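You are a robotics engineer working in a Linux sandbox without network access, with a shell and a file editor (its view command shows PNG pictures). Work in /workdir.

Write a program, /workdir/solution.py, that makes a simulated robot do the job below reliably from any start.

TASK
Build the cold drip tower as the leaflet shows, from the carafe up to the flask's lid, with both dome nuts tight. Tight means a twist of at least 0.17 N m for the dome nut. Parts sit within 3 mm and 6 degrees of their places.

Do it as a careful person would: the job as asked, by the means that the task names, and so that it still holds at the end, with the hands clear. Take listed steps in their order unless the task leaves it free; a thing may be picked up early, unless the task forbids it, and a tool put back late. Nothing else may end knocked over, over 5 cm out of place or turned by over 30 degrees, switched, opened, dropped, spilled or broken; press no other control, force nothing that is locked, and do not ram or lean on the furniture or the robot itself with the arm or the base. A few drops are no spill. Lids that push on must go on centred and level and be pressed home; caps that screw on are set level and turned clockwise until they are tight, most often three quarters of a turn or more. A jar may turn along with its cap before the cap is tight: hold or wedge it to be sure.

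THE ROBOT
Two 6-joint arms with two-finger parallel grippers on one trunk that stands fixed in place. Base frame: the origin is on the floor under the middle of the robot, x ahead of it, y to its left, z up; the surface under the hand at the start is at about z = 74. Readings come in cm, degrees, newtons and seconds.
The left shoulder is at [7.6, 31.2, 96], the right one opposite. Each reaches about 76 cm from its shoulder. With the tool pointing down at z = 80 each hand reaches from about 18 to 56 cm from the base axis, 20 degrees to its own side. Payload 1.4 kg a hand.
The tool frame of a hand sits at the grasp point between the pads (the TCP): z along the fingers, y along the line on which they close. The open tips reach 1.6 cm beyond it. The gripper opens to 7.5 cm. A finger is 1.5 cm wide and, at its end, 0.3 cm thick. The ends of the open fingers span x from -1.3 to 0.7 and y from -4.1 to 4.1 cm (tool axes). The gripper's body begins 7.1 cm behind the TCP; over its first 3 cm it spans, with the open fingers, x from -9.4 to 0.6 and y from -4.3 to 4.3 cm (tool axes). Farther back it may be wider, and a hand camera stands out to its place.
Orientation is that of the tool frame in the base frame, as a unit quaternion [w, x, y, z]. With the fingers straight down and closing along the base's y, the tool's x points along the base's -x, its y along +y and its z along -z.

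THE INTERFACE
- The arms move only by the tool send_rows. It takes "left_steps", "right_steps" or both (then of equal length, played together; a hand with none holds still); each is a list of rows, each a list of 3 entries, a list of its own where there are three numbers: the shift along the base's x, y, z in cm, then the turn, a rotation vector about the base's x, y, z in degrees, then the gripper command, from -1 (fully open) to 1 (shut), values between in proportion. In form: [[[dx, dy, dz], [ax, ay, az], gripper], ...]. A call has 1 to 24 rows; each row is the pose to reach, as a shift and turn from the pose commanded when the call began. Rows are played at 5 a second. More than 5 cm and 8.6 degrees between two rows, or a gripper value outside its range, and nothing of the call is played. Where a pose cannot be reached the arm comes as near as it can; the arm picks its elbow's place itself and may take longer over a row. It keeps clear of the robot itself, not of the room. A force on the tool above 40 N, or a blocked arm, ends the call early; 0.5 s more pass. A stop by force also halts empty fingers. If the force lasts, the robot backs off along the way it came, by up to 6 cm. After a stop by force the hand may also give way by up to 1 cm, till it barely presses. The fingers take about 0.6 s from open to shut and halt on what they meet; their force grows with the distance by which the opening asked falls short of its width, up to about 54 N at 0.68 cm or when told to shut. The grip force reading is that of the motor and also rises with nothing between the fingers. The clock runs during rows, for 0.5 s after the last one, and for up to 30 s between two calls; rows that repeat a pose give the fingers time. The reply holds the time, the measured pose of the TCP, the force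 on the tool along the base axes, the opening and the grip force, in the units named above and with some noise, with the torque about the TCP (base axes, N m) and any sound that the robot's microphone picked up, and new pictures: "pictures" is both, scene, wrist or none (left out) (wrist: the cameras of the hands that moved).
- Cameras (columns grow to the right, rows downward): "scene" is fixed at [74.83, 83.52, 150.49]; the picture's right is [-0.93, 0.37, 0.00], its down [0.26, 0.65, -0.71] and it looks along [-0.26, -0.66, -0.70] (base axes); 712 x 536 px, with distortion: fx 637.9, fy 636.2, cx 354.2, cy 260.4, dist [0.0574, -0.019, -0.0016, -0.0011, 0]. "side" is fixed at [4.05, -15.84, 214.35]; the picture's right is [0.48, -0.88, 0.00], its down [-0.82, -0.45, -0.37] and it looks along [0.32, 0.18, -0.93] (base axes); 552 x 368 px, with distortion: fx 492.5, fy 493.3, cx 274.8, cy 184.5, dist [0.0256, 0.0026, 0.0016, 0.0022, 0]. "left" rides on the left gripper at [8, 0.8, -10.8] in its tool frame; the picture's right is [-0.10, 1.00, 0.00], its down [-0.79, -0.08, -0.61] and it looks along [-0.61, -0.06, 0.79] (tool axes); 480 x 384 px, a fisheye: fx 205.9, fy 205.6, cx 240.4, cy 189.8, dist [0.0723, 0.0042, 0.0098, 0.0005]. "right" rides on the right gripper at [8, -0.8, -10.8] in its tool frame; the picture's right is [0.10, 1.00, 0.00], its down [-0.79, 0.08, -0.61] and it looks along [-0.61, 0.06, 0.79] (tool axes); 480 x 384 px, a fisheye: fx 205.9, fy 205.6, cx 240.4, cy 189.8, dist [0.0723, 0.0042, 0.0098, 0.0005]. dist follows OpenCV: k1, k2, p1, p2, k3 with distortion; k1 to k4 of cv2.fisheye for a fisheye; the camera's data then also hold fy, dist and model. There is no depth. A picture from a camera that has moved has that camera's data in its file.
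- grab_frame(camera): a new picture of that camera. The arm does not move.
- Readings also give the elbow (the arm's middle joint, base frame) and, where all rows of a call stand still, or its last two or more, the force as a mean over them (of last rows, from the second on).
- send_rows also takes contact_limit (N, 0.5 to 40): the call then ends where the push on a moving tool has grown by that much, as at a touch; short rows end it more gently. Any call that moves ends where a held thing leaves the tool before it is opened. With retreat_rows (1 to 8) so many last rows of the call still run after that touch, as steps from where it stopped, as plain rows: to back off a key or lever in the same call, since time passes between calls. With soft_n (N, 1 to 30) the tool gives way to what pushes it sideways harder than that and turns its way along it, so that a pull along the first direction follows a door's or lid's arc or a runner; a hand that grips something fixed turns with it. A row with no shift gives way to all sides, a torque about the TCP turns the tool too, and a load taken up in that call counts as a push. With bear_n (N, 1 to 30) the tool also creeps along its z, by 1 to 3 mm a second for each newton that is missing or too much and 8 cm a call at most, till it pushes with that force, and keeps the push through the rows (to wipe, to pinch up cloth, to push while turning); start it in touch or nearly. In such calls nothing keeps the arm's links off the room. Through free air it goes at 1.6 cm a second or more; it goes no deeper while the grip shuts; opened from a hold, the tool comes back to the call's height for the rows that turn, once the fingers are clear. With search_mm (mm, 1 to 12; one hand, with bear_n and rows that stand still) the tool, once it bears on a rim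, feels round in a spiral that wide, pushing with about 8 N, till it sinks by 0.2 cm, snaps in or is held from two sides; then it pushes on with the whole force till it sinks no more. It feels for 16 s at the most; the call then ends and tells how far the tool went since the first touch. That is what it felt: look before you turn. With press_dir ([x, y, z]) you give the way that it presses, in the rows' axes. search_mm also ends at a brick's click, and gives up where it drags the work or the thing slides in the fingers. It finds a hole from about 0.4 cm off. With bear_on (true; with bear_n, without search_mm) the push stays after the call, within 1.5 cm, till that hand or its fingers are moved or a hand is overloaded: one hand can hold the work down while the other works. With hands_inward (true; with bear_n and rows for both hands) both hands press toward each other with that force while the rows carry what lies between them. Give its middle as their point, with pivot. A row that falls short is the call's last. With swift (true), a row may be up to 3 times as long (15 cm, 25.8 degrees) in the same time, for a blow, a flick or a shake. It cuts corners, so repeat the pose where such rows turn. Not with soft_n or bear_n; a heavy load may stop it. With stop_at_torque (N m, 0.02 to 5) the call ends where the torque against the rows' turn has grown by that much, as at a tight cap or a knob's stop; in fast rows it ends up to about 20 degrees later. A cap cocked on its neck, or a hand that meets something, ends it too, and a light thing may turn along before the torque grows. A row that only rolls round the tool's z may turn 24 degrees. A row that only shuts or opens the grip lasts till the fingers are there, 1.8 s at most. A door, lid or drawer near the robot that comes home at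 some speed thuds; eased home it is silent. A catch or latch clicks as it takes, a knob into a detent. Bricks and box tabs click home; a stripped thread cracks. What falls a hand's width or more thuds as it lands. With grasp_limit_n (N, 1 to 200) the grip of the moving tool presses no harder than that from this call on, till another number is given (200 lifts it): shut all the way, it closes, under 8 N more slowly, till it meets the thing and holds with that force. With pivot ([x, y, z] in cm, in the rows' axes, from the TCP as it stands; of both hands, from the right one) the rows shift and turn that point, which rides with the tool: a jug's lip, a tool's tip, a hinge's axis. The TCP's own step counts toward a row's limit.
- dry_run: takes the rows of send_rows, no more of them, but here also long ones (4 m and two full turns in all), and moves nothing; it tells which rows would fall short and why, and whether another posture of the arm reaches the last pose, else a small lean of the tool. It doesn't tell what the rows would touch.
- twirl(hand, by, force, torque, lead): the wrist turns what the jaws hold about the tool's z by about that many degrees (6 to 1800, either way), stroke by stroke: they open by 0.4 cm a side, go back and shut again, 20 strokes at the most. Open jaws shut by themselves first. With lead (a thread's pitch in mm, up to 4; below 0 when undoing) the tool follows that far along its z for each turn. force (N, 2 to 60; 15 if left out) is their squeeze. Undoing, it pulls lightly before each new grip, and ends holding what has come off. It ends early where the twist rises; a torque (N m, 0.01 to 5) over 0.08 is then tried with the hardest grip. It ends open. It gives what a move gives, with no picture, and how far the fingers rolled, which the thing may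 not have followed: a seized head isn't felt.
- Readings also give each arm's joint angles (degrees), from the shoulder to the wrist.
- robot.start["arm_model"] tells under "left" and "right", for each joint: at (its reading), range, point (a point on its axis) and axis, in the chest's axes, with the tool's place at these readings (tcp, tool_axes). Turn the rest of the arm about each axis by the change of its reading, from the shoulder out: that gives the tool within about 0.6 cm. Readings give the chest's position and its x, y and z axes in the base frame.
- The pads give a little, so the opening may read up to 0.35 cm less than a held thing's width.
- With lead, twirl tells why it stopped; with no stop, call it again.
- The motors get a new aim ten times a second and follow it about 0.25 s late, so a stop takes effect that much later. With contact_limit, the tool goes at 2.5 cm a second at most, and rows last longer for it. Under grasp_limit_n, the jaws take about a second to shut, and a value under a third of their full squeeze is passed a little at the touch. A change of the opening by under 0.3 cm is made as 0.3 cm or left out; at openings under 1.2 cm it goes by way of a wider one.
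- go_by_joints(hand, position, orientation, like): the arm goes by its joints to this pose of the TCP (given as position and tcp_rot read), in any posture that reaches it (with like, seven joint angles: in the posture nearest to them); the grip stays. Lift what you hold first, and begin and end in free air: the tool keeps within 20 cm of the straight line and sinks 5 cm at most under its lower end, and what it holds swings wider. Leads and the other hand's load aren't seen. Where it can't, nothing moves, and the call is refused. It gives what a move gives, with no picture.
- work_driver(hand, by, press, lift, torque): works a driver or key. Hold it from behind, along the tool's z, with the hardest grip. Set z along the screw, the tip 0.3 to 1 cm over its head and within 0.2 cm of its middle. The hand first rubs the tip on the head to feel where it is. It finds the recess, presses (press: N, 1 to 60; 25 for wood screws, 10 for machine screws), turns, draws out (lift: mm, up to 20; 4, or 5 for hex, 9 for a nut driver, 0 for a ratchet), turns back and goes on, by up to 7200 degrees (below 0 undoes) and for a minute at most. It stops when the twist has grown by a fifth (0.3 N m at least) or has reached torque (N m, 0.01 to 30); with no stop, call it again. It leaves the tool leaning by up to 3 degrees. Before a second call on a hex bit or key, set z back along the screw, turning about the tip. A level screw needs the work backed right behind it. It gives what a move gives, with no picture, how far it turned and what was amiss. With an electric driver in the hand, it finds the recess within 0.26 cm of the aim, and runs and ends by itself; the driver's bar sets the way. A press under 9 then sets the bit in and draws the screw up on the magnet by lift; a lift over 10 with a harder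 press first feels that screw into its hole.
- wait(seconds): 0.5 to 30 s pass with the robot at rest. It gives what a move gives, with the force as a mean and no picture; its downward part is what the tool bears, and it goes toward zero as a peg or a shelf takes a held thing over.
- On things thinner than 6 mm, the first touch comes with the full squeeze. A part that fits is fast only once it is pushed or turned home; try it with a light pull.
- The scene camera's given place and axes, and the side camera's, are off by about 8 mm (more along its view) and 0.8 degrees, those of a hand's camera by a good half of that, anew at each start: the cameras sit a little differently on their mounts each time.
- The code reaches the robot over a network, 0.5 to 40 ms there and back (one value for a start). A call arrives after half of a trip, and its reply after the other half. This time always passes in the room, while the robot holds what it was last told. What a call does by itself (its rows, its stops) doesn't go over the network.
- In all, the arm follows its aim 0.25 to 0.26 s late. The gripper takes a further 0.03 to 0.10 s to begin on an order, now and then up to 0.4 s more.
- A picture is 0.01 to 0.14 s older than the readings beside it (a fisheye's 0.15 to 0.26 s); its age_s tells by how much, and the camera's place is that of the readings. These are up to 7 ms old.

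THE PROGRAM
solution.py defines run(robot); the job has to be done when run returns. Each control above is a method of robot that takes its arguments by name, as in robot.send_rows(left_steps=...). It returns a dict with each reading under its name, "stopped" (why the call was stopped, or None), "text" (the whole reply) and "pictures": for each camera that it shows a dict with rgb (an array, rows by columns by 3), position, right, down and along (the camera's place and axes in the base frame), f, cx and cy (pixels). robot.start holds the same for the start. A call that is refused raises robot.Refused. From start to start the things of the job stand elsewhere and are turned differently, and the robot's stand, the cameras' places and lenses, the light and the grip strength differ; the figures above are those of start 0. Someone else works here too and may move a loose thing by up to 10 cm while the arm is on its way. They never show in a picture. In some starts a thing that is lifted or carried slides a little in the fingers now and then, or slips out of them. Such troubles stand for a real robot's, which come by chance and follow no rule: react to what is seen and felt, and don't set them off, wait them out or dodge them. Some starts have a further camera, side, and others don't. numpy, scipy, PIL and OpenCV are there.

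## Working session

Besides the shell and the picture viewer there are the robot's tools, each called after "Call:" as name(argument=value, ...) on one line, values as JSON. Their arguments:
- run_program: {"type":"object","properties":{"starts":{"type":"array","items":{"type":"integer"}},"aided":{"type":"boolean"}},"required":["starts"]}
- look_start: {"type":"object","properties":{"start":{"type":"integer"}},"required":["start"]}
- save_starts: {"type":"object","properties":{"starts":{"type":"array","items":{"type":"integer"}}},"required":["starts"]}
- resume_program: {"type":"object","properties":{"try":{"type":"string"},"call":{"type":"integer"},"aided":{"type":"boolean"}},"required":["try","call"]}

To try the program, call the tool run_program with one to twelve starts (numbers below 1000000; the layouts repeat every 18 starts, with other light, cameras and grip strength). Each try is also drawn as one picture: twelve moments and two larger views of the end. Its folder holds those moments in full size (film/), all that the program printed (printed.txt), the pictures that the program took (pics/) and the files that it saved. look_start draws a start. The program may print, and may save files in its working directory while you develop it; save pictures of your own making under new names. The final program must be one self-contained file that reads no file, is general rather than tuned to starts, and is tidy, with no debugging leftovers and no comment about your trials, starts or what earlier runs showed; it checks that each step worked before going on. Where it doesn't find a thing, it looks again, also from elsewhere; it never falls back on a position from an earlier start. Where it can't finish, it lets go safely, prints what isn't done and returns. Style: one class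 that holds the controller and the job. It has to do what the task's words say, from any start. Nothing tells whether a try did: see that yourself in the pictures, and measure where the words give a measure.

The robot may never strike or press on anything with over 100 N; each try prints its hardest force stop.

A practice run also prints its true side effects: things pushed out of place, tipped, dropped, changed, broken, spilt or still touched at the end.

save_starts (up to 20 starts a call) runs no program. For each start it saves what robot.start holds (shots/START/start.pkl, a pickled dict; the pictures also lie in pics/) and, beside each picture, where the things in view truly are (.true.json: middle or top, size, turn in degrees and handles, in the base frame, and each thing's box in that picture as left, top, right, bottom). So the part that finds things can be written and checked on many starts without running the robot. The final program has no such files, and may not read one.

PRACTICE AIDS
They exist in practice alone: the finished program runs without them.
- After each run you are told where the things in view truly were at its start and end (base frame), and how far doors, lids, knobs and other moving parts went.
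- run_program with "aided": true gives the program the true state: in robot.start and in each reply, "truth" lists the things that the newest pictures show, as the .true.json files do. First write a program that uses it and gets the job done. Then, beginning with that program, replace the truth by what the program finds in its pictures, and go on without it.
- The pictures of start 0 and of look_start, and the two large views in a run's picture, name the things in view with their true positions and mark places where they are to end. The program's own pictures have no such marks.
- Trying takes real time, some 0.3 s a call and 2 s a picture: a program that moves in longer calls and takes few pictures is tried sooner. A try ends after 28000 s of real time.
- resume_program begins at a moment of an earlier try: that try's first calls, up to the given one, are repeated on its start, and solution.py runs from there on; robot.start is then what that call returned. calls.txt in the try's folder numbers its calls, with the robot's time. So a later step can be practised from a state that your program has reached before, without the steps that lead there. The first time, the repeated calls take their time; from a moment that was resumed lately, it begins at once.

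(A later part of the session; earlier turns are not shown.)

```bash
cd /workdir/dev; cat shapes.py plan.py
```

```text
from geo import *

# ---------------------------------------------------------------- shapes

# Each material's chroma (log red/green, log blue/green, against the table's), its spread, and its range of log brightness.
COLOURS = dict(
    walnut=(0.15, -0.04, 0.07, 0.09, 3.2, 4.6), brass=(0.1, -0.5, 0.16, 0.2, 3.4, 5.2), steel=(-0.06, 0.1, 0.08, 0.11, 3.7, 5.5),
    white=(-0.135, 0.215, 0.045, 0.06, 4.0, 5.6), red=(0.55, 0.04, 0.17, 0.1, 3.2, 4.8), beech=(0.05, -0.07, 0.05, 0.07, 4.1, 5.2),
    blue=(-0.27, 0.43, 0.13, 0.2, 3.3, 4.5), maroon=(0.33, 0.06, 0.2, 0.11, 3.3, 4.5), brown=(0.11, -0.08, 0.12, 0.12, 3.1, 4.3),
    glass=(-0.12, 0.1, 0.2, 0.2, 3.6, 5.4), tray=(-0.25, 0.2, 0.06, 0.07, 3.7, 4.9), black=(0, 0, 0.2, 0.25, 0, 3.8))
TABLE = 74.0
TRAY_FLOOR = 0.4
ROD_SPAN, ROD_TOP, SLEEVE_TOP, BASE_TOP = 7.8, 27.6, 13.5, 2.15
RODS = ((-ROD_SPAN, 0), (ROD_SPAN, 0))


def cone(r0, z0, r1, z1, colour, at=(0, 0), kind='cone', spacing=1.0):
    return Record(kind=kind, r0=r0, z0=z0, r1=r1, z1=z1, at=np.array(at, float), colour=colour, spacing=spacing, flat=False,
                  opaque=kind != 'bore' and colour != 'glass', middle=np.array([*at, (z0 + z1) / 2]))


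def bore(r, z, colour, at=(0, 0)):
    return cone(r, z, r, z, colour, at, kind='bore')


def band(r, z0, z1, colour):
    return cone(r, z0, r, z1, colour, kind='band')


def lathe(colour, *profile):
    """Stacked cones from (radius, height) points."""
    solids = [cone(*a, *b, colour) for a, b in zip(profile, profile[1:]) if b[1] > a[1]]
    for solid, above in zip(solids, solids[1:] + [None]):
        solid.flat = colour != 'glass' and solid.r1 > 1.5 and (above is None or above.r0 < solid.r1)
    return solids


def hull(corners, colour=None, lines=(), opaque=True, spacing=1.0):
    corners = np.array(list(corners), float)
    planes = ConvexHull(corners).equations
    planes = planes[np.unique(planes.round(4), axis=0, return_index=True)[1]]
    return Record(kind='hull', corners=corners, planes=planes, colour=colour, lines=lines, opaque=opaque, spacing=spacing,
                  middle=corners.mean(0))


def box(xs, ys, zs, opaque=True):
    return hull(itertools.product(xs, ys, zs), opaque=opaque)


def slab(hx, hy, corner, z0, z1, colour, opaque=True, spacing=1.5, shadowed=False):
    """A plate with rounded corners; the lower edges of a shadowed one are of no use in a picture."""
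    arcs = np.radians(np.arange(4)[:, None] * 90 + (np.linspace(0, 90, 4) if corner else np.zeros(1)))
    signs = np.array([[1, 1], [-1, 1], [-1, -1], [1, -1]])[:, None]
    outline = (signs * [hx - corner, hy - corner] + corner * np.stack([np.cos(arcs), np.sin(arcs)], -1)).reshape(-1, 2)
    low, high = (np.c_[outline, np.full(len(outline), z)] for z in (z0, z1))
    lines = [(high[i - 1], high[i], True) for i in range(len(outline))] + [(a, b, False) for a, b in zip(low, high)]
    lines += [(low[i - 1], low[i], False) for i in range(len(outline)) if not shadowed]
    return hull(np.vstack([low, high]), colour, lines, opaque, spacing)


def solid_balls(solid):
    """Balls (x, y, z, radius) that stand for a solid when clearances are measured."""
    if solid.kind == 'hull':
        low, high = solid.corners.min(0), solid.corners.max(0)
        axes = [np.linspace(a, b, 2 + int((b - a) / (1.2 * solid.spacing))) for a, b in zip(low, high)]
        points = np.array(list(itertools.product(*axes)))
        depth = (points @ solid.planes[:, :3].T + solid.planes[:, 3]).max(1)
        points = np.vstack([solid.corners, points[np.abs(depth) < 0.5]])
        return np.c_[points, np.full(len(points), 0.05)]
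    balls = []
    for t in np.linspace(0, 1, 2 + int((solid.z1 - solid.z0) / 0.9)):
        r, z = solid.r0 + t * (solid.r1 - solid.r0), solid.z0 + t * (solid.z1 - solid.z0)
        if r < 0.85:
            balls.append([*solid.at, z, r])
        else:
            balls += [[*(solid.at + r * toward(a)[:2]), z, 0.05] for a in np.linspace(0, 360, int(6 * r) + 2)[1:]]
    return np.array(balls)


def shape(solids):
    for solid in solids:
        solid.skin = solid_balls(solid)[:, :3] if solid.kind == 'hull' else np.array([
            [*(solid.at + r * toward(a)[:2]), z] for r, z in ((solid.r0, solid.z0), (solid.r1, solid.z1)) for a in range(0, 360, 20)])
    balls = np.vstack([solid_balls(solid) for solid in solids])
    low, high = (balls[:, :3] - balls[:, 3:] * [1, 1, 0]).min(0), (balls[:, :3] + balls[:, 3:] * [1, 1, 0]).max(0)
    is_round = all(s.kind != 'hull' for s in solids)
    outer = slab(high[0], high[1], high[0] - 0.01 if is_round else 0, low[2], high[2], None)
    return Record(solids=solids, balls=balls, middle=(low + high) / 2, size=norm(high - low) / 2, radius=high[0],
                  height=high[2], round=is_round, outer=outer)


SHAPES = dict(
    base=shape([slab(11, 6.5, 0, 0.3, BASE_TOP, 'walnut', spacing=2, shadowed=True), bore(3.0, BASE_TOP, 'walnut')] + [
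        solid for at in RODS for solid in (cone(0.77, BASE_TOP, 0.77, SLEEVE_TOP, 'brass', at, spacing=2),
                                           cone(0.38, SLEEVE_TOP, 0.38, ROD_TOP - 0.25, 'steel', at, spacing=2),
                                           cone(0.38, ROD_TOP - 0.25, 0.2, ROD_TOP, 'steel', at, spacing=2))]),
    shelf=shape([slab(9.5, 2.89, 1.17, 0, 1.2, 'walnut'), bore(2.1, 1.2, 'walnut')] + [bore(0.5, 1.2, 'walnut', at) for at in RODS]),
    tray=shape([slab(13.5, 15.1, 1.3, 0, 0.85, 'tray', opaque=False, spacing=3, shadowed=True)]),
    carafe=shape(lathe('glass', (2.92, 0), (2.92, 5.7), (2.11, 7.55)) + [band(2.13, 7.55, 8.56, 'brown')]),
    beaker=shape(lathe('glass', (1.9, 0), (1.9, 1.2), (2.8, 1.2), (2.8, 6.18)) + [band(2.82, 6.18, 7.19, 'maroon')]),
    flask=shape(lathe('glass', (1.13, 0), (1.13, 2.75), (2.89, 2.75), (2.89, 8.51)) + [band(2.91, 8.51, 9.5, 'blue')]),
    collar=shape(lathe('white', (1.55, 0), (1.55, 0.87), (2.5, 0.87), (2.5, 2.18)) + [bore(2.19, 2.18, 'white')]),
    dish=shape(lathe('white', (2.3, 0), (2.3, 0.65), (2.9, 0.65), (2.9, 1.7)) + [bore(2.13, 1.7, 'white')]),
    filter=shape(lathe('white', (2.37, 0), (2.37, 0.57), (0.3, 0.57), (0.3, 3.2), (0.69, 3.2), (0.69, 4.52), (0.54, 4.68))),
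    seal=shape(lathe('red', (1.76, 0), (1.76, 1.46), (2.21, 1.46), (2.21, 2.25)) + [bore(1.21, 2.25, 'red')]),
    lid=shape(lathe('beech', (2.45, 0), (2.45, 0.65), (2.94, 0.65), (2.94, 1.34), (2.83, 1.5), (0.78, 1.5), (0.78, 2.88), (0.58, 3.08))),
    valve=shape(lathe('brass', (0.1, 0), (0.72, 1.45), (1.97, 1.45), (1.97, 2.17), (2.48, 2.17), (2.48, 4)) + [bore(1.84, 4, 'brass')]),
    nut=shape(lathe('brass', (1.2, 0), (1.2, 1.15), (1.04, 1.72), (0.85, 2.02), (0.33, 2.37))),
    spacer=shape(lathe('brass', (0.79, 0), (0.79, 10.5))))


@lru_cache(maxsize=None)
def hand_shape(side, gap):
    """The gripper and its camera in the tool's frame."""
    tip = [(x, y, 1.62) for x in (0.65, -0.4) for y in (0, 0.3)]
    neck = [(0.65, 0, -1.13), (0.65, 0.78, -1.13), (-2.95, 0, -1.13), (-2.95, 0.6, -1.13)]
    root = list(itertools.product((0.75, -6.2), (0, 2.65), (-4.7, -5.6)))
    horn = list(itertools.product((0.75, -9.4), (0, 2.65), (-4.7, -5.6))) + [(0.75, 0, -7.2), (-9.4, 0, -7.2)]
    solids = [hull((np.array(corners) + [0, gap / 2, 0]) * [1, sign, 1])
              for corners in (tip + neck, neck + root, horn) for sign in (-1, 1)]
    y = 0.8 if side == 'left' else -0.8
    solids += [box((-9.4, 0.8), (-3.2, 3.2), (-7.2, -5.3)), box((-9.4, 0.8), (-4.9, 4.9), (-8.8, -6.9)),
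               box((-7.5, -1.3), (-3.1, 3.1), (-16, -8.8)), box((-1.3, 8), (-1.3, 1.3), (-11.5, -10.3), opaque=False),
               box((6.5, 9.5), (y - 1.2, y + 1.2), (-12.3, -9.3), opaque=False)]
    hand = shape(solids)
    most = max(len(solid.planes) for solid in solids)
    hand.planes = np.array([np.resize(solid.planes, (most, 4)) for solid in solids])
    hand.corners = np.vstack([solid.corners for solid in solids])
    hand.owners = np.concatenate([np.full(len(solid.corners), i) for i, solid in enumerate(solids)])
    return hand


def finger_outline(gap):
    """Points on the fingers' outline as their own camera sees it, with tangents, outward directions and colours."""
    lines = (((0.63, 0.29, 1.52), (0.64, 0.75, -1.13), 12, 1), ((0.64, 0.75, -1.13), (0.65, 1.62, -3.2), 14, 1),
             ((-1.01, -0.01, 1.03), (-4.75, 0.2, -3.24), 20, -1))
    rows = []
    for sign, (a, b, count, outward) in itertools.product((-1, 1), lines):
        a, b = ((np.array(p) + [0, gap / 2, 0]) * [1, sign, 1] for p in (a, b))
        rows += [(a + (k + 0.5) / count * (b - a), unit(b - a), [0, sign * outward, 0], COLOURS['black'], 1) for k in range(count)]
    return [np.array(column, float) for column in zip(*rows)]


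def body(name, T):
    return Record(name=name, T=np.array(T), shape=SHAPES[name], holder=None, grip=None, slot=None)


def middle_of(thing):
    return apply(thing.T, thing.shape.middle)


def among(thing, things):
    return any(thing is other for other in things)


def upright_rests(name):
    """The poses in which a thing stands as it is laid out, relative to a point of the table."""
    height = dict(base=0.0, tray=0.0, shelf=1.3).get(name, TRAY_FLOOR)
    return [pose(yaw(angle), height * UP) for angle in ([0] if SHAPES[name].round else np.arange(0, 180, 7.5))]


def overlap(a, b):
    reach = sum(thing.shape.outer.corners[:, 1].max() for thing in (a, b))
    return 'tray' not in (a.name, b.name) and norm((middle_of(a) - middle_of(b))[:2]) < 0.8 * reach


def within(thing, vessel):
    """Whether this is the filter down in the beaker, where its faint edges are lost among those of the glass."""
    x, y, z = apply(inverse(vessel.T), thing.T[:3, 3])
    return (thing.name, vessel.name) == ('filter', 'beaker') and np.hypot(x, y) < 1 and z < vessel.shape.height - 0.3


def beyond(thing, points):
    """How far points lie outside a thing's ground plan."""
    return (np.abs(apply(inverse(thing.T), points)[..., :2]) - thing.shape.outer.corners[:, :2].max(0)).max(-1)
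from geo import *
from arm import *
from shapes import *

# ---------------------------------------------------------------- clearances and routes

# The room that each solid of a hand (tips, shanks, roots, body, camera), the arm and a held thing need for close work.
ROOM_NEEDED = np.array([0.15, 0.15, 0.35, 0.35, 0.6, 0.6, 0.7, 0.7, 0.9, 0.9, 0.9, 1.2, 0.5])
MARGIN_NEEDED = 3.0
ROUTE_GAP = 2.5
STAND = box((-40, 17.5), (-45, 45), (0, 87))


def room_round(tray):
    """The robot's stand, and the leaflet and the wall that border on the right-hand tray."""
    frame = pose(yaw(wrap(heading(tray.T[:3, 1]), 90)), tray.T[:3, 3])
    leaflet = [(x, y, z) for x, z in ((19, 0), (26, 40), (50, 0), (50, 40)) for y in (-35, 23)]
    wall = itertools.product((-80, 80), (-60, -25), (-74, 120))
    return [STAND, hull(apply(frame, leaflet)), hull(apply(frame, list(wall)))]


def balls_of(things, swell=0.0):
    return np.vstack([np.zeros((0, 4))] + [np.c_[apply(t.T, t.shape.balls[:, :3]), t.shape.balls[:, 3] + swell] for t in things])


def arm_balls(side, T, gap):
    """Balls that stand for an arm and its hand as the other arm's obstacle."""
    hand = hand_shape(side, round(gap))
    points = np.vstack([hand.corners, hand.balls[::5, :3]])
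    balls = [np.c_[apply(T, points), np.full(len(points), 1.5)]]
    joints = posture(side, T)
    if joints is not None:
        centres, radii = link_balls(joints)
        balls.append(np.c_[centres, radii + 1])
    return np.vstack(balls)


def depth_in(planes, points):
    """About how far each point lies outside a convex solid, or outside each of a stack of them."""
    return (planes[..., :3] @ points.T + planes[..., 3:]).max(-2)


def clearances(side, T, gap, balls, room, load=None):
    """How far each solid of the hand, the arm and the load are from all obstacles, and the joints from their limits."""
    joints = posture(side, T)
    gaps = np.full(len(ROOM_NEEDED), 9.0)
    if joints is None or joints.margin < 0:
        return -gaps, -90.0
    hand = hand_shape(side, round(gap, 1))
    local = apply(inverse(T), balls[:, :3])
    near = (np.abs(local - hand.middle) < np.array([13, 10, 13]) + balls[:, 3:]).all(1)
    if near.any():
        gaps[:-2] = (depth_in(hand.planes, local[near]) - balls[near, 3]).min(1)
    corners = apply(T, hand.corners)
    centres, radii = link_balls(joints)
    free = np.min([corners[:, 2] - TABLE - TRAY_FLOOR] + [depth_in(solid.planes, corners) for solid in room], 0)
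    np.minimum.at(gaps, hand.owners, free)
    gaps[-2] = min([(depth_in(solid.planes, centres[2:]) - radii[2:]).min() for solid in room] + [9.0])
    if len(balls):
        gaps[-2] = min(gaps[-2], ((cdist(centres, balls[:, :3]) - balls[:, 3]).min(1) - radii).min())
    if load is not None:
        outer, corners = load.shape.outer, apply(T @ load.grip, load.shape.outer.corners)
        gaps[-1] = min([corners[:, 2].min() - TABLE - TRAY_FLOOR] + [depth_in(solid.planes, corners).min() for solid in room])
        if len(balls):
            gaps[-1] = min(gaps[-1], (depth_in(outer.planes, apply(inverse(load.grip), local)) - balls[:, 3]).min())
    return gaps, joints.margin


def ease(side, stations, balls, room):
    """How comfortable the worst of these (pose, finger gap) pairs is: 1 will just do, 3 is plenty."""
    worst = 3.0
    for T, gap in stations:
        gaps, margin = clearances(side, T, gap, balls, room)
        worst = min(worst, (gaps / ROOM_NEEDED).min(), margin / MARGIN_NEEDED)
        if worst < 0:
            break
    return worst


def pose_distance(A, B):
    return norm(A[:3, 3] - B[:3, 3]) + 8 * norm(A[:3, :3] - B[:3, :3])


def way_out(T, room_at):
    """The nearest pose in the open that a straight move up or back reaches from T, or T itself."""
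    gap, margin = room_at(T)
    back, ways = -toward(azimuth_of(T)), []
    for direction in (UP, unit(2 * UP + back), unit(UP + back), unit(UP + 3 * back), back):
        for distance in np.arange(0, 20, 0.75):
            here, free = room_at(shifted(T, distance * direction))
            if here < min(gap - 0.15, 1.0) or free < min(margin - 0.5, MARGIN_NEEDED):
                break
            if here >= ROUTE_GAP + 0.2:
                ways.append(distance * direction)
                break
    return shifted(T, min(ways, key=norm, default=0))


def find_route(start, goal, room_at, random):
    """Poses that lead from the start to the goal in straight legs; room_at gives a pose's clearance and joint margin."""
    ends = [(T, *room_at(T)) for T in (start, goal)]

    def fits(T):
        gap, margin = room_at(T)
        return (gap >= min([ROUTE_GAP] + [g - 0.15 + 0.25 * max(norm(T[:3, 3] - E[:3, 3]) - 1, 0) for E, g, _ in ends])
                and margin >= min([MARGIN_NEEDED] + [m - 0.5 for _, _, m in ends if m > 0]))

    def free(A, B):
        steps = steps_between(A, B, 1.5, 5)[:-1]
        return all(fits(T) for T in steps[2::5] + steps)

    if free(start, goal):
        return [goal]
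    trees = [[start]], [[goal]]
    whole = twist_between(start, goal)
    for attempt in range(900):
        T = twisted(start, whole * np.clip(random.uniform(-0.4, 1.4), 0, 1))
        spread = random.uniform(0.2, 1 + attempt / 150)
        step = random.standard_normal(5) * [7, 7, 6, 18, 12] * spread
        T = pose(yaw(step[3]) @ T[:3, :3] @ turn([0, step[4], 0]), T[:3, 3] + step[:3] + spread * np.array([-2, 0, 4]))
        if not fits(T):
            continue
        joined = []
        for tree in trees:
            nearest = sorted(tree, key=lambda branch: pose_distance(branch[-1], T))[:2]
            joined.append(next((branch + [T] for branch in tree[:1] + nearest if free(branch[-1], T)), None))
            tree += [joined[-1]] if joined[-1] else []
        if all(joined):
            path, route = joined[0] + joined[1][-2::-1], []
            while len(path) > 1:
                path = path[next(k for k in range(len(path) - 1, 0, -1) if k == 1 or free(path[0], path[k])):]
                route.append(path[0])
            return route
    return None


def eased_steps(poses, strides):
    """Rows along a path that slow down at its ends and corners."""
    rows = []
    for A, B, stride in zip(poses, poses[1:], np.broadcast_to(strides, len(poses) - 1)):
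        twist = twist_between(A, B)
        count = max(1, int(np.ceil(1.5 * max(norm(twist[:3]) / stride, norm(twist[3:]) / 8))))
        rows += [twisted(A, twist * t * t * (3 - 2 * t)) for t in np.arange(1, count + 1) / count]
    return rows


# ---------------------------------------------------------------- how each part is handled


def handling(width, heights, tilts, squeeze, entry, rise=1.0, slack=1.4, short=0.0, press=0.0):
    """The fingertips reach down to one of these heights on a part, where it is so wide, and lean by one of the tilts.

    The part first touches its seat when it is entry above it. The fingers bring it to within short, open by slack and rise."""
    return Record(width=width, heights=heights, tilts=tilts, squeeze=squeeze, entry=entry, rise=rise, slack=slack,
                  short=short, press=press)


HANDLING = dict(
    carafe=handling(5.84, (3.2,), (45, 40, 52, 33), 20, 0.55),
    collar=handling(5.0, (0.7,), (36, 42, 30, 24), 20, 0.9),
    shelf=handling(2.4, (-0.6,), (33, 40, 47, 26), 40, 14.1, rise=3.0, slack=-1.6),
    beaker=handling(5.6, (3.6,), (45, 40, 52, 33), 20, 1.2),
    filter=handling(1.38, (3.2,), (26, 32, 20), 20, 5.5, rise=3.5, slack=0.6),
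    dish=handling(5.8, (0.7,), (36, 42, 30, 24), 20, 0.65, short=0.25),
    spacer=handling(1.58, (6.0, 4.5), (45, 52, 38, 60), 15, 12.9),
    nut=handling(2.4, (0.35,), (36, 42, 30), 20, 1.1),
    valve=handling(4.96, (2.5,), (40, 46, 33), 25, 2.17),
    seal=handling(4.42, (1.35,), (38, 44, 32), 8, 1.46, short=0.45),
    flask=handling(5.78, (5.0, 3.6), (48, 55, 42), 25, 2.75),
    lid=handling(1.56, (1.8,), (44, 49, 38), 25, 0.65))
FINGERTIP = np.array([0.65, 0, 1.62])
SPINS = [pose(yaw(angle)) for angle in np.arange(0, 360, 7.5)]


def grasp_frame(name, height, tilt):
    """The tool's pose in a part's frame, coming from the part's -x."""
    axes = tool_axes(0, tilt)
    return pose(axes, [0.046 * tilt - 1.25 if name == 'shelf' else 0.1, 0, height] - axes @ FINGERTIP)


def opening_for(name):
    how = HANDLING[name]
    return how.width + how.slack if how.slack < 0 else min(7.5, how.width + 2.2)


def standoff(thing, grasp):
    """The pose above a grasp from which the fingertips just clear the thing."""
    top = apply(thing.T, thing.shape.outer.corners)[:, 2].max()
    return raised(grasp, top + 2.8 - grasp[2, 3])


def leaving(thing, T):
    """The poses by which a hand withdraws from a part that it has let go."""
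    up = raised(T, HANDLING[thing.name].rise)
    return [up, shifted(up, -(min(thing.shape.radius, 3) + 2.5) * toward(azimuth_of(T)))]


def pick_stations(thing, grasp):
    gap = opening_for(thing.name)
    above = standoff(thing, grasp)
    return [(grasp, gap), (raised(grasp, (above[2, 3] - grasp[2, 3]) / 2), gap), (above, gap), (raised(grasp, 4.5), gap)]


def seat_stations(thing, T, entry):
    how = HANDLING[thing.name]
    T, opened = raised(T, how.short), min(7.5, how.width + how.slack)
    heights = np.linspace(entry + 2 - how.short, 0, 2 + int(entry / 3))
    return [(T, opened)] + [(raised(T, h), how.width) for h in heights] + [(A, opened) for A in leaving(thing, T)]


def best_pose(side, candidates, stations_of, balls, room):
    """The most comfortable of these tool poses, with a liking for those that point away from the shoulder."""
    best = -9.0, None
    aside = [abs(wrap(azimuth_of(T) - heading(T[:3, 3] - SHOULDERS[side]))) / 90 + abs(T[2, 1]) for T in candidates]
    for k in np.argsort(aside):
        if aside[k] < 1.2 and 3 - aside[k] > best[0]:
            score = ease(side, stations_of(candidates[k]), balls, room)
            score -= aside[k] * np.clip(score - 1, 0.1, 1)
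            best = max(best, (score, candidates[k]), key=lambda pair: pair[0])
    return best


def seat_pose(side, thing, grip, place, entry, balls, room):
    """The best pose of the tool that puts a thing, which it holds at this grip, in its place."""
    candidates = [place @ spin @ inverse(grip) for spin in (SPINS if thing.shape.round else SPINS[::24])]
    return best_pose(side, candidates, lambda T: seat_stations(thing, T, entry), balls, room)


def plan_transfer(thing, place, entry, balls, room):
    """The arm and the grasp that suit both the thing where it lies and its place."""
    how, best = HANDLING[thing.name], Record(score=-9.0, worst=-9.0)
    for rank, (tilt, height) in enumerate(itertools.product(how.tilts, how.heights)):
        grasps = [thing.T @ spin @ grasp_frame(thing.name, height, tilt) for spin in SPINS]
        for side, choice in itertools.product(SHOULDERS, [grasps] if thing.shape.round else [[T] for T in grasps]):
            picking, grasp = best_pose(side, choice, lambda T: pick_stations(thing, T), balls, room)
            if picking - 0.1 * rank > best.score:
                seating, _ = seat_pose(side, thing, inverse(grasp) @ thing.T, place, entry, balls, room)
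                score = min(picking, seating) + 0.1 * max(picking, seating) - 0.3 - 0.1 * rank
                if score > best.score:
                    best = Record(score=score, worst=min(picking, seating), side=side, grasp=inverse(thing.T) @ grasp)
    return best


def sweep_round(side, T, centre, gap, balls, room):
    """How far the hand can swing from T round an upright axis, anticlockwise and clockwise."""
    def free(angle):
        return ease(side, [(about(centre, angle * UP) @ T, gap)], balls, room) > 1.3

    return [max([0, *itertools.takewhile(lambda angle: free(sign * angle), range(5, 95, 5))]) * sign for sign in (1, -1)]
```

```bash
cd /workdir/dev; cat vision.py; cat debug.py show.py nut1.py world.py
```

```text
from geo import *
from shapes import *

# ---------------------------------------------------------------- pictures

EDGE_NOISE, EDGE_BIAS, EDGES_THAT_COUNT = 0.7, 0.2, 50


def camera_pose(picture):
    u, _, vt = np.linalg.svd(np.array([picture['right'], picture['down'], picture['along']], float).T)
    return pose(u @ vt, picture['position'])


def make_view(picture, eye, cast):
    """A hand camera's picture with its log brightness and chroma; eye is the camera's pose."""
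    rgb = picture['rgb'].astype(np.float32)
    log = np.log(cv2.GaussianBlur(rgb, (0, 0), 0.7) + 6)
    tone = np.dstack([np.log(rgb.mean(2) + 12), log[..., 0] - log[..., 1] - cast[0], log[..., 2] - log[..., 1] - cast[1]])
    return Record(rgb=rgb, tone=tone.astype(np.float32), eye=eye, f=np.array([picture['f'], picture['fy']]),
                  c=np.array([picture['cx'], picture['cy']]), k=np.asarray(picture['dist'], float))


def pixels(view, points):
    q = (points - view.eye[:3, 3]) @ view.eye[:3, :3]
    r = np.hypot(q[..., 0], q[..., 1]) + 1e-9
    t = np.arctan2(r, q[..., 2])
    bent = t * np.polyval(np.r_[view.k[::-1], 1.0], t * t)
    return q[..., :2] * (bent / r)[..., None] * view.f + view.c


def sample(image, uv):
    uv = np.asarray(uv, np.float32)
    return cv2.remap(image, uv[..., 0], uv[..., 1], cv2.INTER_LINEAR, borderMode=cv2.BORDER_REPLICATE)


def in_picture(view, uv, border=3):
    u, v = uv[..., 0], uv[..., 1]
    height, width = view.rgb.shape[:2]
    inside = (u > border) & (u < width - 1 - border) & (v > border) & (v < height - 1 - border)
    return inside & (np.hypot(u - view.c[0], v - view.c[1]) < 1.12 * view.f[0])


def table_chroma(view):
    """The chroma of the bare table, which is the brighter part of the area ahead."""
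    uv = pixels(view, np.array(list(itertools.product(range(32, 72, 2), range(-16, 36, 2), [TABLE]))))
    tone = sample(view.tone, uv[in_picture(view, uv)][None])[0]
    return np.median(tone[tone[:, 0] > np.median(tone[:, 0]), 1:], 0)


def crosses(solid, eye, ends):
    """Which of the segments from the eye to the ends pass through a solid."""
    ray = ends - eye
    if solid.kind == 'hull':
        rate, depth = ray @ solid.planes[:, :3].T, solid.planes[:, :3] @ eye + solid.planes[:, 3]
        t = -depth / np.where(np.abs(rate) < 1e-9, 1e-9, rate)
        entering = rate < -1e-9
        return np.maximum(np.where(entering, t, 0).max(1), 0) < np.minimum(np.where(entering, 1, t).min(1), 1)
    dz = np.where(np.abs(ray[:, 2]) < 1e-9, 1e-9, ray[:, 2])
    ta, tb = (solid.z0 - eye[2]) / dz, (solid.z1 - eye[2]) / dz
    lo, hi = np.maximum(np.minimum(ta, tb), 0), np.minimum(np.maximum(ta, tb), 1)
    slope = (solid.r1 - solid.r0) / (solid.z1 - solid.z0)
    r, dr, e = solid.r0 + slope * (eye[2] - solid.z0), slope * dz, eye[:2] - solid.at
    a, b, c = (ray[:, :2] ** 2).sum(1) - dr * dr, ray[:, :2] @ e - r * dr, e @ e - r * r
    a = np.where(np.abs(a) < 1e-9, 1e-9, a)
    if solid.kind == 'band':
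        root = np.sqrt(np.maximum(b * b - a * c, 0))
        t = np.stack([-b - root, -b + root]) / a
        return (root > 0) & ((t > lo) & (t < hi)).any(0)
    t = np.stack([lo, hi, np.clip(-b / a, lo, np.maximum(lo, hi))])
    return (lo < hi) & ((a * t * t + 2 * b * t + c).min(0) < 0)


def hidden(eye, points, things, glass=False):
    """Which of the points the things hide from the eye, or else which of them lie behind their glass."""
    rays = unit(points - eye)
    ends, blocked = points - 0.12 * rays, np.zeros(len(points), bool)
    for thing in things:
        offset = middle_of(thing) - eye
        along = np.clip(rays @ offset, 0, np.linalg.norm(points - eye, axis=1))
        if not (np.linalg.norm(offset - along[:, None] * rays, axis=1) < thing.shape.size).any():
            continue
        back = inverse(thing.T)
        local_eye, local_ends = apply(back, eye), apply(back, ends)
        for solid in thing.shape.solids:
            if solid.colour == 'glass' if glass else solid.opaque:
                blocked |= crosses(solid, local_eye, local_ends)
    return blocked


def solid_edges(solid, eye, step):
    """Candidate edges of a solid in its own frame: points, tangents, points within the material, and which are creases."""
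    out = []

    def ring(r, z, within, crease):
        count = int(np.clip(2 * np.pi * r / step, 12, 72))
        a = (np.arange(count) + 0.5) * 2 * np.pi / count + np.arctan2(*(eye[:2] - solid.at)[::-1])
        radial, centre = np.stack([np.cos(a), np.sin(a), 0 * a], 1), np.append(solid.at, 0)
        tangents = radial[:, [1, 0, 2]] * [-1, 1, 0]
        out.append((centre + z * UP + r * radial, tangents, centre + within[1] * UP + within[0] * radial, crease))

    def line(a, b, within, crease=False):
        count = int(np.clip(round(norm(b - a) / step), 1, 40))
        points = a + np.outer((np.arange(count) + 0.5) / count, b - a)
        out.append((points, np.tile(unit(b - a), (count, 1)), np.tile(within, (count, 1)), crease))

    if solid.kind == 'hull':
        for a, b, upper in solid.lines:
            line(a, b, np.append(solid.middle[:2], a[2] - 0.01) if upper else solid.middle, upper and eye[2] > a[2] + 2)
    elif solid.kind == 'bore':
        ring(solid.r0, solid.z0, (solid.r0 + 0.2, solid.z0), True)
    else:
        e = eye[:2] - solid.at
        steepness = (eye[2] - solid.z1) / (norm(e) + 1e-9) if solid.flat else 0
        if solid.kind == 'band':
            for z in (solid.z0, solid.z1):
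                ring(solid.r0, z, (solid.r0, solid.middle[2]), True)
        else:
            ring(solid.r1, solid.z1, (0, solid.z1 if steepness > 0.35 else solid.middle[2]), steepness > 0.35)
            if steepness < 0.9:
                ring(solid.r0, solid.z0, (0, solid.middle[2]), False)
        cosine = (solid.r0 + (solid.r1 - solid.r0) * (eye[2] - solid.z0) / (solid.z1 - solid.z0)) / (norm(e) + 1e-9)
        if abs(cosine) < 0.95 and steepness < 0.9:
            for sign in (-1, 1):
                radial = toward(heading(e) + sign * np.degrees(np.arccos(cosine)))
                line(np.append(solid.at, solid.z0) + solid.r0 * radial, np.append(solid.at, solid.z1) + solid.r1 * radial, solid.middle)
    points, tangents, within = (np.vstack([o[i] for o in out]) for i in range(3))
    return points, tangents, within, np.concatenate([np.full(len(o[0]), o[3]) for o in out])


def outline_of(view, thing, spacing=3.0):
    """A thing's contours and creases in its own frame, with tangents, outward directions, colours and weights."""
    eye = apply(inverse(thing.T), view.eye[:3, 3])
    found = []
    for solid in thing.shape.solids:
        step = spacing * solid.spacing * max(norm(solid.middle - eye), 8.0) / view.f[0]
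        points, tangents, within, crease = solid_edges(solid, eye, step)
        outward = unit(np.cross(points - eye, tangents))
        outward *= np.where(((within - points) * outward).sum(1) > 0, -1, 1)[:, None]
        beside = eye + 3 * (points - eye + outward * np.linalg.norm(points - eye, axis=1)[:, None] * 0.5 / view.f[0])
        keep = np.ones(len(points), bool)
        for other in thing.shape.solids:
            if other.kind in ('cone', 'hull') and other.colour == solid.colour:
                keep &= ~crosses(other, eye, beside)
        keep |= crease
        found.append((points[keep], tangents[keep], outward[keep], np.tile(COLOURS[solid.colour], (keep.sum(), 1)),
                      np.full(keep.sum(), 0.2 if solid.colour == 'glass' else 1.0)))
    return [np.concatenate(column) for column in zip(*found)]


def project(view, T, outline):
    """An outline at pose T as edges in the picture, with their normals and their motion per cm."""
    points, tangents, outward = apply(T, outline[0]), outline[1] @ T[:3, :3].T, outline[2] @ T[:3, :3].T
    uv = pixels(view, points)
    rate = (pixels(view, points[:, None] + 0.01 * np.eye(3)) - uv[:, None]).transpose(0, 2, 1) * 100
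    normal = unit(np.einsum('nij,nj->ni', rate, tangents)[:, ::-1] * [1, -1])
    normal *= np.sign(np.einsum('ni,nij,nj->n', normal, rate, outward))[:, None]
    return Record(points=points, uv=uv, normal=normal, rate=rate, colours=outline[3], weights=outline[4])


def seen_outline(view, thing, others, spacing=3.0):
    outline = outline_of(view, thing, spacing)
    points = apply(thing.T, outline[0])
    keep = in_picture(view, pixels(view, points))
    keep[keep] = ~hidden(view.eye[:3, 3], points[keep], [thing, *others])
    outline[4][hidden(view.eye[:3, 3], points, others, glass=True)] *= 0.2
    return [column[keep] for column in outline]


def twist_rate(edges, origin):
    """How the edges move in the picture per unit of twist about the origin."""
    return np.concatenate([edges.rate, np.radians(np.cross((edges.points - origin)[:, None, :], edges.rate))], -1)


def likeness(tone, colours):
    """How well tones fit materials."""
    miss = ((tone[..., 1:] - colours[..., :2]) / colours[..., 2:4]) ** 2
    light = np.maximum(np.maximum(colours[..., 4] - tone[..., 0], tone[..., 0] - colours[..., 5]), 0) / 0.3
    return 1 / (1 + (0.25 * (miss[..., 0] + miss[..., 1]) + light * light) ** 2)


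def edge_score(view, inside, outside, colours):
    inner, outer = sample(view.tone, inside), sample(view.tone, outside)
    step = (inner - outer) ** 2
    contrast = step[..., 0] + 5 * (step[..., 1] + step[..., 2])
    return contrast / (contrast + 0.04) * (0.15 + 0.85 * likeness(inner, colours)) * (1 - 0.4 * likeness(outer, colours))


def search(view, edges, rate, count=1500):
    """The mix of the rate's columns, each about one at the most, that lays the edges best on the picture."""
    pick = np.linspace(0, len(edges.uv) - 1, min(len(edges.uv), 140)).astype(int)
    uv, normal, colours, weights, rate = (a[pick].astype(np.float32) for a in (edges.uv, edges.normal, edges.colours, edges.weights, rate))
    width = float(np.sqrt((rate ** 2).sum((1, 2)).mean()))
    random = np.random.default_rng(0)
    best = np.zeros((1, 6), np.float32)
    for scale, keep in ((1.15, 30), (0.4, 12), (0.16, 5), (0.06, 1)):
        trials = np.repeat(best, count // len(best), 0)
        trials = np.vstack([best, trials + scale * random.standard_normal(trials.shape)]).astype(np.float32)
        moved = uv + (trials @ rate.reshape(-1, 6).T).reshape(len(trials), -1, 2)
        reach = normal * float(np.clip(0.25 * width * scale, 1.3, 3.5))
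        score = edge_score(view, moved - reach, moved + reach, colours)
        score = (score * in_picture(view, moved)) @ weights / weights.sum() - 0.003 * (trials ** 2).sum(1)
        best = trials[np.argsort(-score)[:keep]]
        count = max(count // 2, 200)
        if width * scale < 1.5:
            break
    return best[0]


def find_edges(view, edges, reach):
    """How far along its normal the picture shows each edge, and how clearly."""
    steps = np.arange(-reach - 1, reach + 1.01, 0.5)
    line = edges.uv[:, None] + steps[:, None] * edges.normal[:, None]
    side = edges.normal[:, None, ::-1] * [0.8, -0.8]
    profile = (sample(view.rgb, line - side) + sample(view.rgb, line) + sample(view.rgb, line + side)) / 3
    slope = profile[:, 2:] - profile[:, :-2]
    grey = slope.mean(2, keepdims=True)
    slope = np.sqrt(grey[..., 0] ** 2 + 4 * ((slope - grey) ** 2).mean(2))
    strength = slope / (0.5 * profile[:, 1:-1].mean(2) + 25)
    middle = steps[2:-2]
    peak = (slope[:, 1:-1] >= slope[:, :-2]) & (slope[:, 1:-1] > slope[:, 2:])
    fits = 0.3 + 0.7 * likeness(sample(view.tone, line[:, 2:-2] - 1.5 * edges.normal[:, None]), edges.colours[:, None])
    clear = strength[:, 1:-1] ** 2 / (strength[:, 1:-1] ** 2 + 0.01) * fits * peak
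    index = np.argmax(clear * np.exp(-0.5 * (middle / (0.8 * reach)) ** 2), 1)
    rows = np.arange(len(index))
    a, b, c = (slope[rows, index + i] for i in range(3))
    return middle[index] + 0.25 * np.clip((a - c) / np.minimum(a - 2 * b + c, -1e-6), -1, 1), clear[rows, index]


def fit(view, start, covariance, outline_at):
    """Lays an outline on the picture, beginning at a pose whose twist has this covariance.

    Gives the pose, the share of the edges that were found, and the picture's evidence on the twist in information form;
    None where too little of the outline is in view."""
    outline = outline_at(start)
    if outline[4].sum() < 10:
        return None
    covariance = covariance + 1e-8 * np.eye(6)
    root = np.linalg.cholesky(covariance)
    edges = project(view, start, outline)
    twist = root @ search(view, edges, twist_rate(edges, start[:3, 3]) @ root)
    prior = np.zeros((7, 7))
    prior[:6, :6], prior[6, 6] = np.linalg.inv(covariance), EDGE_BIAS ** -2
    estimate = np.append(twist, 0.0)
    for reach, renew in ((3, True), (2.5, False), (2, True), (1.5, False)):
        T = twisted(start, estimate[:6])
        outline = outline_at(T) if renew else outline
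        if outline[4].sum() < 10:
            return None
        edges = project(view, T, outline)
        offset, clear = find_edges(view, edges, reach)
        rows = np.c_[np.einsum('ni,nij->nj', edges.normal, twist_rate(edges, T[:3, 3])), np.ones(len(offset))]
        offset = offset + rows[:, :6] @ estimate[:6]
        for width in (reach, reach / 2, max(reach / 3, 0.7)):
            weight = clear * np.sqrt(edges.weights) / (1 + ((offset - rows @ estimate) / width) ** 2) ** 2
            weight *= min(1.0, EDGES_THAT_COUNT / (weight.sum() + 1e-9)) / EDGE_NOISE ** 2
            information, evidence = (rows.T * weight) @ rows, (rows.T * weight) @ offset
            estimate = np.linalg.solve(information + prior, evidence)
    found = (np.abs(offset - rows @ estimate) < 0.8) * np.minimum(clear / 0.4, 1)
    link = information[:6, 6] / (information[6, 6] + prior[6, 6])
    tint = likeness(sample(view.tone, (edges.uv - 1.5 * edges.normal)[None])[0], edges.colours)
    return Record(T=twisted(start, estimate[:6]), count=edges.weights.sum(), share=np.average(found, weights=edges.weights),
                  tint=np.average(tint, weights=edges.weights),
                  information=information[:6, :6] - np.outer(link, information[6, :6]), evidence=evidence[:6] - link * evidence[6])


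def fit_thing(view, thing, covariance, others):
    return fit(view, thing.T, covariance, lambda T: seen_outline(view, Record(T=T, shape=thing.shape), others))


def fit_mount(view, mount, gap):
    """Where the camera truly sits on the hand, from the outline of the fingers."""
    spread = lever(-mount[:3, 3]) @ np.diag([0.4, 0.4, 0.45, 0.3, 0.3, 0.3])
    result = fit(Record(**{**vars(view), 'eye': mount}), np.eye(4), spread @ spread.T, lambda T: finger_outline(gap))
    return inverse(result.T) @ mount


def covered(view, things):
    """A mask of the picture's border and of what these things fill in it."""
    grid = np.dstack(np.meshgrid(np.arange(view.rgb.shape[1]), np.arange(view.rgb.shape[0])))
    mask = (~in_picture(view, grid)).astype(np.uint8)
    for thing in things:
        for solid in thing.shape.solids:
            points = apply(thing.T, solid.skin)
            points = points[unit(points - view.eye[:3, 3]) @ view.eye[:3, 2] > 0.2]
            if solid.opaque and solid.kind != 'band' and len(points) > 3:
                cv2.fillConvexPoly(mask, cv2.convexHull(pixels(view, points).round().astype(np.int32)), 1)
    return mask


def scan(view, name, rests, cells, step, mask):
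    """Tries a shape in each of these resting poses at each cell of the table. Gives the best distinct poses with their scores."""
    shape, foot, scored = SHAPES[name], view.eye[:3, 3] * [1, 1, 0], []
    cells = cells[sample(mask, pixels(view, cells + UP)[None])[0] == 0] if shape.size < 8 else cells
    cells = cells[(unit(cells - view.eye[:3, 3]) @ view.eye[:3, 2] > 0.4) & (np.linalg.norm(cells - view.eye[:3, 3], axis=1) < 75)]
    if not len(cells):
        return []
    radial = unit((cells - foot) * [1, 1, 0])
    frames = np.stack([radial, np.cross(UP, radial), 0 * radial + UP], 1).astype(np.float32)
    distance = np.linalg.norm((cells - foot)[:, :2], axis=1)
    rings = (np.arctan2(distance, view.eye[2, 3] - TABLE) / 0.2).astype(int)
    for ring, rest in itertools.product(np.unique(rings), rests):
        chosen = np.flatnonzero(rings == ring)
        model = Record(T=shifted(rest, foot + [distance[chosen].mean(), 0, TABLE]), shape=shape)
        outline = outline_of(view, model)
        index = np.flatnonzero(~hidden(view.eye[:3, 3], apply(model.T, outline[0]), [model]) & (outline[4] > 0.5))
        points, _, outward, colours, _ = (column[index[np.linspace(0, len(index) - 1, 40).astype(int)]] for column in outline)
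        inside, outside = (pixels(view, apply(rest, points + sign * 0.55 * step * outward) @ frames[chosen] + cells[chosen, None])
                           for sign in (-1, 1))
        open_ = (sample(mask, inside) | sample(mask, outside)) == 0
        score = (edge_score(view, inside, outside, colours) * open_).sum(1) / (0.7 * open_.sum(1) + 12)
        scored += [(score[k], pose(frames[chosen[k]].T, cells[chosen[k]]) @ rest, rest) for k in np.argsort(-score)[:40]]
    best = []
    for score, T, rest in sorted(scored, key=lambda pair: -pair[0]):
        if all(norm(apply(T, shape.middle) - apply(other, shape.middle)) > 2.5 * step for _, other, _ in best):
            best.append((score, T, rest))
            if len(best) == 5:
                break
    return best


def table_cells(low, high, step):
    xs, ys = (np.arange(a, b, step) for a, b in zip(low, high))
    return np.array(list(itertools.product(xs, ys, [TABLE])))
# dev wrapper: logs, saves frames and states; uses truth where a detector is missing
import sys,os,pickle,time,traceback,json
sys.path.insert(0,'/workdir/dev')
from job import *
import dv,world
np.set_printoptions(precision=2,suppress=True,linewidth=200)
class Counting:
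    def __init__(s,robot,n=0): s.r=robot; s.n=n; s.start=robot.start; s.Refused=robot.Refused; s.last=None
    def __getattr__(s,k):
        def f(**kw):
            s.n+=1; s.last=getattr(s.r,k)(**kw); return s.last
        return f
class Dev(TowerBuilder):
    nframe=0; truth=None
    def say(s,*a): print(f'[{s.robot.n} {s.reply["time"]:.0f}s]',*a,file=open('log.txt','a'))
    def view(s,side):
        v=super().view(side); r=s.robot.last; s.truth=r.get('truth'); s.lastpic=r['pictures'][side]; s.lastview=v; return v
    def dump(s,tag):
        v=s.lastview; pic=dict(s.lastpic)
        rec=dict(cam=v.side,tag=tag,pic=pic,truth=s.truth,read={k:x for k,x in s.reply.items() if k not in('pictures','text','truth')},eye=s.tool(v.side)@s.mount[v.side],mount=s.mount[v.side],cast=s.cast[v.side],
                 things=[(t.name,t.T.copy(),t.holder) for t in s.things+s.trays],tools={h:s.tool(h) for h in SIDES},call=s.robot.n)
        pickle.dump(rec,open(f'f{s.nframe:03d}.pkl','wb')); s.nframe+=1
    def true_of(s,t):
        c=[x for x in s.truth or [] if dv.NAMES.get(x['name'])==t.name]
        m=apply(t.T,[0,0,t.shape.height/2])
        return min(c,key=lambda x:norm(m-x['centre'])) if c else None
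    def off(s,t):
        x=s.true_of(t)
        if x is None: return ''
        return f'err{apply(t.T,[0,0,t.shape.height/2])-x["centre"]} lean {lean_of(t.T):.1f}/{x["tilt"]}'
    def sight(s,view,thing,window=None):
        import job
        keep=job.fit_thing; out=[]
        job.fit_thing=lambda *a:(out.append(keep(*a)),out[-1])[1]
        try: r=super().sight(view,thing,window)
        finally: job.fit_thing=keep
        s.shares.append(f'{thing.name[:4]}:'+('-' if not out or out[0] is None else f'{out[0].share:.2f}/{out[0].count:.0f}'))
        return r
    shares=[]
    def look(s,side,*things,**k):
        s.shares=[]; r=super().look(side,*things,**k)
        s.say(f'  f{s.nframe} look',side[0],' '.join(s.shares),s.off(things[-1]) if things else ''); s.dump('look'); r.dumped=1; return r
    def check_seat(s,side,thing,step):
        try: return super().check_seat(side,thing,step)
        finally: s.say('  check',s.shares[-1],s.off(thing)); s.dump('check'); s.report(side,thing,step.support)
    def inspect(s,side,thing,support):
        try: super().inspect(side,thing,support)
        finally: s.report(side,thing,support)
    def report(s,side,thing,support):
        a,b=s.true_of(thing),s.true_of(support)
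        s.say('   miss',s.misfit(thing,s.place(s.step)),'true',None if not(a and b) else (np.array(a['centre'])-[0,0,a['size'][2]/2]-np.array(b['centre'])+[0,0,b['size'][2]/2]),'F',s.reply[side+'_contact_force'],'lag',twist_between(s.reading(side),s.command[side])[:3],'gap',s.gap(side))
    def seat(s,side,thing,step): s.step=step; s.say('seat',thing.name); return super().seat(side,thing,step)
    def pick(s,side,thing,grasp):
        T=thing.T@grasp; s.say('pick',thing.name,side,'az %.0f tilt %.0f'%(azimuth_of(T),180-lean_of(T))); super().pick(side,thing,grasp)
        s.say(' gap',s.gap(side),'grip moved',twist_between(inverse(grasp),thing.grip))
    def wiggle(s,*a): s.say('   wiggle',a[-2:]); super().wiggle(*a)
    def let_go(s,side,thing): s.say('let go'); super().let_go(side,thing)
    def play(s,paths,**o):
        c=super().play(paths,**o)
        if c: s.say('CUT',c)
        return c
    def save(s,tag=None):
        st={k:v for k,v in vars(s).items() if k not in('robot','reply','lastview','lastpic')}; st['old_reply']={k:x for k,x in s.reply.items() if k not in('pictures','truth')}
        pickle.dump((s.robot.n,st),open(f'state_{tag or len(s.tower)-1}.pkl','wb')); s.say('== saved',tag or len(s.tower)-1)
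    def add_part(s,*a): s.save(); super().add_part(*a)
    def survey(s):
        if not s.tower: super().survey()
    def find(s,view,names,*a):
        n=len(s.P); s.shares=[]; super().find(view,names,*a)
        s.say(f'  f{s.nframe} find',view.side[0],names,' '.join(s.shares),' | '.join(f'{t.name} '+(s.off(t) if t.name!='tray' else f'{t.T[:2,3]} {heading(t.T[:3,0]):.0f}') for t in s.things+s.trays if t.slot.start>=n))
        if getattr(view,'dumped',0)==0: s.dump('find'); view.dumped=1
def run(robot,resume=None,action=None):
    R=Counting(robot); b=Dev(R)
    if resume:
        R.n,st=pickle.load(open(resume,'rb')); vars(b).update(st)
        for t in b.things+b.trays: t.shape=SHAPES[t.name]
    t=time.time()
    try: (action or Dev.build)(b)
    except Exception as e: traceback.print_exc(file=open('log.txt','a')); print(repr(e),'at part',len(b.tower)); b.save('end')
    print('parts',len(b.tower)-1,'wall',round(time.time()-t),'cpu',round(time.process_time()))
def offline(path):
    n,st=pickle.load(open(path,'rb')); b=Dev.__new__(Dev); vars(b).update(st); b.reply=st.get('old_reply'); b.robot=Record(n=n)
    for t in b.things+b.trays: t.shape=SHAPES[t.name]
    return b
# show.py run name half frames...   : patches round a thing with the estimated outlines (top row: bare)
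from dv import *
import glob
def frame(run,i):
    d=glob.glob(f'/workdir/runs/{run}*')[0]; f=pickle.load(open(f'{d}/f{i:03d}.pkl','rb'))
    v=make_view(f['pic'],f['eye'],f['cast']); v.side=f['cam']; v.f_=f
    v.B=[body(n,T) for n,T,h in f['things'] if n!='tray']
    for b,(n,T,h) in zip(v.B,[t for t in f['things'] if t[0]!='tray']): b.holder=h
    v.H=[Record(T=T,shape=hand_shape(h,round(float(np.clip(f['read'][h+'_finger_gap'],0,7.5)),1))) for h,T in f['tools'].items()]
    return v
if __name__=='__main__':
    run,name,half=sys.argv[1],sys.argv[2],float(sys.argv[3]); cols=[]
    ids=list(map(int,sys.argv[4:])); n=min(440,1760//len(ids))
    for i in ids:
        v=frame(run,i)
        if name=='all':
            cols.append(overlay(v,v.B,2 if len(ids)<3 else 1,others=v.B+v.H,flip=True)); continue
        b=max([b for b in v.B if b.name==name.rstrip('-')],key=lambda b:b.T[2,3]*(-1 if name[-1]=='-' else 1))
        a=patch(v,b,half,b.shape.height/2,n,dots=False); c=patch(v,b,half,b.shape.height/2,n,others=v.B+v.H)
        cv2.putText(a,f'f{i} {v.side}',(3,14),0,.5,(255,255,0)); cols.append(np.vstack([a,c]))
    if name=='all' and len(cols)>3:
        cols+=[cols[0]*0]*(-len(cols)%3); cols=[np.vstack([np.hstack(cols[k:k+3]) for k in range(0,len(cols),3)])]
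    cv2.imwrite('/workdir/v/s.png',np.hstack(cols)[...,::-1])
from debug import *
def nut_test(b,rod,strokes=14):
    name,height='nut',SLEEVE_TOP+12.9
    step=Record(support=b.tower[0],offset=np.array([rod*ROD_SPAN,0,height]),entry=1.2); b.step=step
    spare=[t for t in b.things if t.name==name and not among(t,b.tower)]
    plan,thing=max([(plan_transfer(t,b.place(step),step.entry,b.obstacles(None,t),b.room),t) for t in spare],key=lambda p:p[0].score)
    side=plan.side; b.pick(side,thing,plan.grasp)
    score,T=seat_pose(side,thing,thing.grip,b.place(step),step.entry,b.obstacles(None,thing),b.room)
    c=b.place(step)[:3,3]; hi,lo=sweep_round(side,T,c,3.8,b.obstacles(None,thing),b.room); b.say('az',azimuth_of(T),hi,lo)
    b.watch(side,[raised(T,1.2),raised(T,4),T],c+UP,1.2)
    b.travel(side,raised(T,3.2),stop_outside=True); b.loosen(thing,spread_of(.15,.15,2)); b.inspect(side,thing,step.support)
    b.line_up(side,thing,step); lead=b.lag(side)
    for h in (.6,0.):
        b.approach(side,b.above(thing,step,h),lead,.5); b.loosen(thing,spread_of(.08,.1,1.5)); b.inspect(side,thing,step.support)
    b.approach(side,b.tool(side),lead)
    b.make_way(side,[about(c,a*UP)@T for a in np.linspace(lo,hi,6)])
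    b.nut=Record(side=side,thing=thing,step=step,lead=lead,az=(azimuth_of(T)+hi,azimuth_of(T)+lo)); b.save('nut')
def strokes(b,n,squeeze=20,stop=None):
    N=b.nut; side,thing,step=N.side,N.thing,N.step
    def at(az,h=None):
        p=b.place(step); h=thing.T[2,3]-p[2,3] if h is None else h
        return raised(p,h)@pose(yaw(az-heading(p[:3,0])))@grasp_frame('nut',.35,36)
    def arc(a0,a1,stride,push):
        return [twisted(b.aim(side,at(a)),give(side,at(a),-push*UP)+[0,0,.2,0,0,0]) for a in np.linspace(a0,a1,2+int(abs(a1-a0)/stride))[1:]]
    for k in range(n):
        a=azimuth_of(b.tool(side)); rows=arc(a,N.az[1],7.5,1.5); cut=b.play({side:rows+rows[-1:]*2},**({'stop_at_torque':stop} if stop else {}))
        r=b.reply; tq=np.array(r[side+'_torque']); F=np.array(r[side+'_contact_force'])
        b.loosen(thing,spread_of(.1,.1,1.5)); b.look(side,step.support,thing); x=b.true_of(thing)
        b.say('stroke',k,'az %.0f->%.0f'%(a,azimuth_of(b.tool(side))),'tq',tq,'F',F,'lag',b.lag(side),'miss',b.misfit(thing,b.place(step))[:5],'true',x['centre'],x['yaw'],x['tilt'],r.get('sound',''),[q for q in r['text'].split('\n') if 'sound' in q or 'hear' in q])
        if cut: return
        b.hand_over(thing,None); b.set_fingers(side,3.8)
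        rows=arc(N.az[1],N.az[0],20,0); b.drive({side:rows+rows[-1:]},swift=True)
        b.look(side,step.support,thing); b.settle(side,at(N.az[0]),.15,.2)
        b.set_fingers(side,0,grasp_limit_n=squeeze); b.drive({side:[b.command[side]]*2}); b.hand_over(thing,side); b.say('  gap',b.gap(side))
from dv import *
from plan import *
def layout(s):
    B=truth_bodies(start_frames(s)[0]['truth'])
    v=[b for b in B if b.name=='valve'][0]; f=[b for b in B if b.name=='filter'][0]
    def tray(b,off):
        R=yaw(wrap(heading(b.T[:3,0]),180) ); R=R if R[0,1]>0 else R@yaw(180)
        return body('tray',pose(R,(b.T[:3,3]+R@[0,off,0])*[1,1,0]+[0,0,74]))
    for b in B:
        if b.shape.round: b.T0=b.T.copy()
    tr=[tray(f,0),tray(v,7.3)]
    for b in B:
        if b.shape.round: b.T[:3,:3]=np.eye(3)
    return B,tr
SEQ=[('carafe',0,1.75),('collar',0,9.44),('shelf',0,13.5),('beaker',0,13.5),('filter',0,15.0),('dish',0,20.04),('spacer',1,14.7),('spacer',-1,14.7),('shelf',0,25.2),('nut',1,26.4),('nut',-1,26.4),('valve',0,24.23),('seal',0,26.77),('flask',0,26.27),('lid',0,35.12)]
def feas(s,baseT=None,show=True):
    B,tr=layout(s); room=room_round(tr[1]); base=[b for b in B if b.name=='base'][0]
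    if baseT is not None: base.T=baseT
    done=[];out=[]
    for nm,x,z in SEQ:
        place=base.T@pose(None,[7.8*x,0,z]); entry=HANDLING[nm].entry if z!=25.2 else 2.4
        c=[b for b in B if b.name==nm and not any(b is d for d in done)]
        P=[(plan_transfer(b,place,entry,balls_of([o for o in B if o is not b]),room),b) for b in c]
        p,b=max(P,key=lambda p:p[0].score); b.T=place; done.append(b)
        out.append((nm,getattr(p,'side','-')[0],getattr(p,'worst',-9),lean_of(p.grasp@pose(turn([180,0,0]))) if hasattr(p,'grasp') else 0))
    if show: print('%2d'%s,' '.join(f'{n[:3]}:{h}{t:.0f}{"*" if w<.9 else " "}{w:4.1f}' for n,h,w,t in out))
    return out
if __name__=='__main__':
    for s in range(18):
        t=time.time()
        try: feas(s)
        except Exception as e: print(s,repr(e))
    print(time.time()-t)
```

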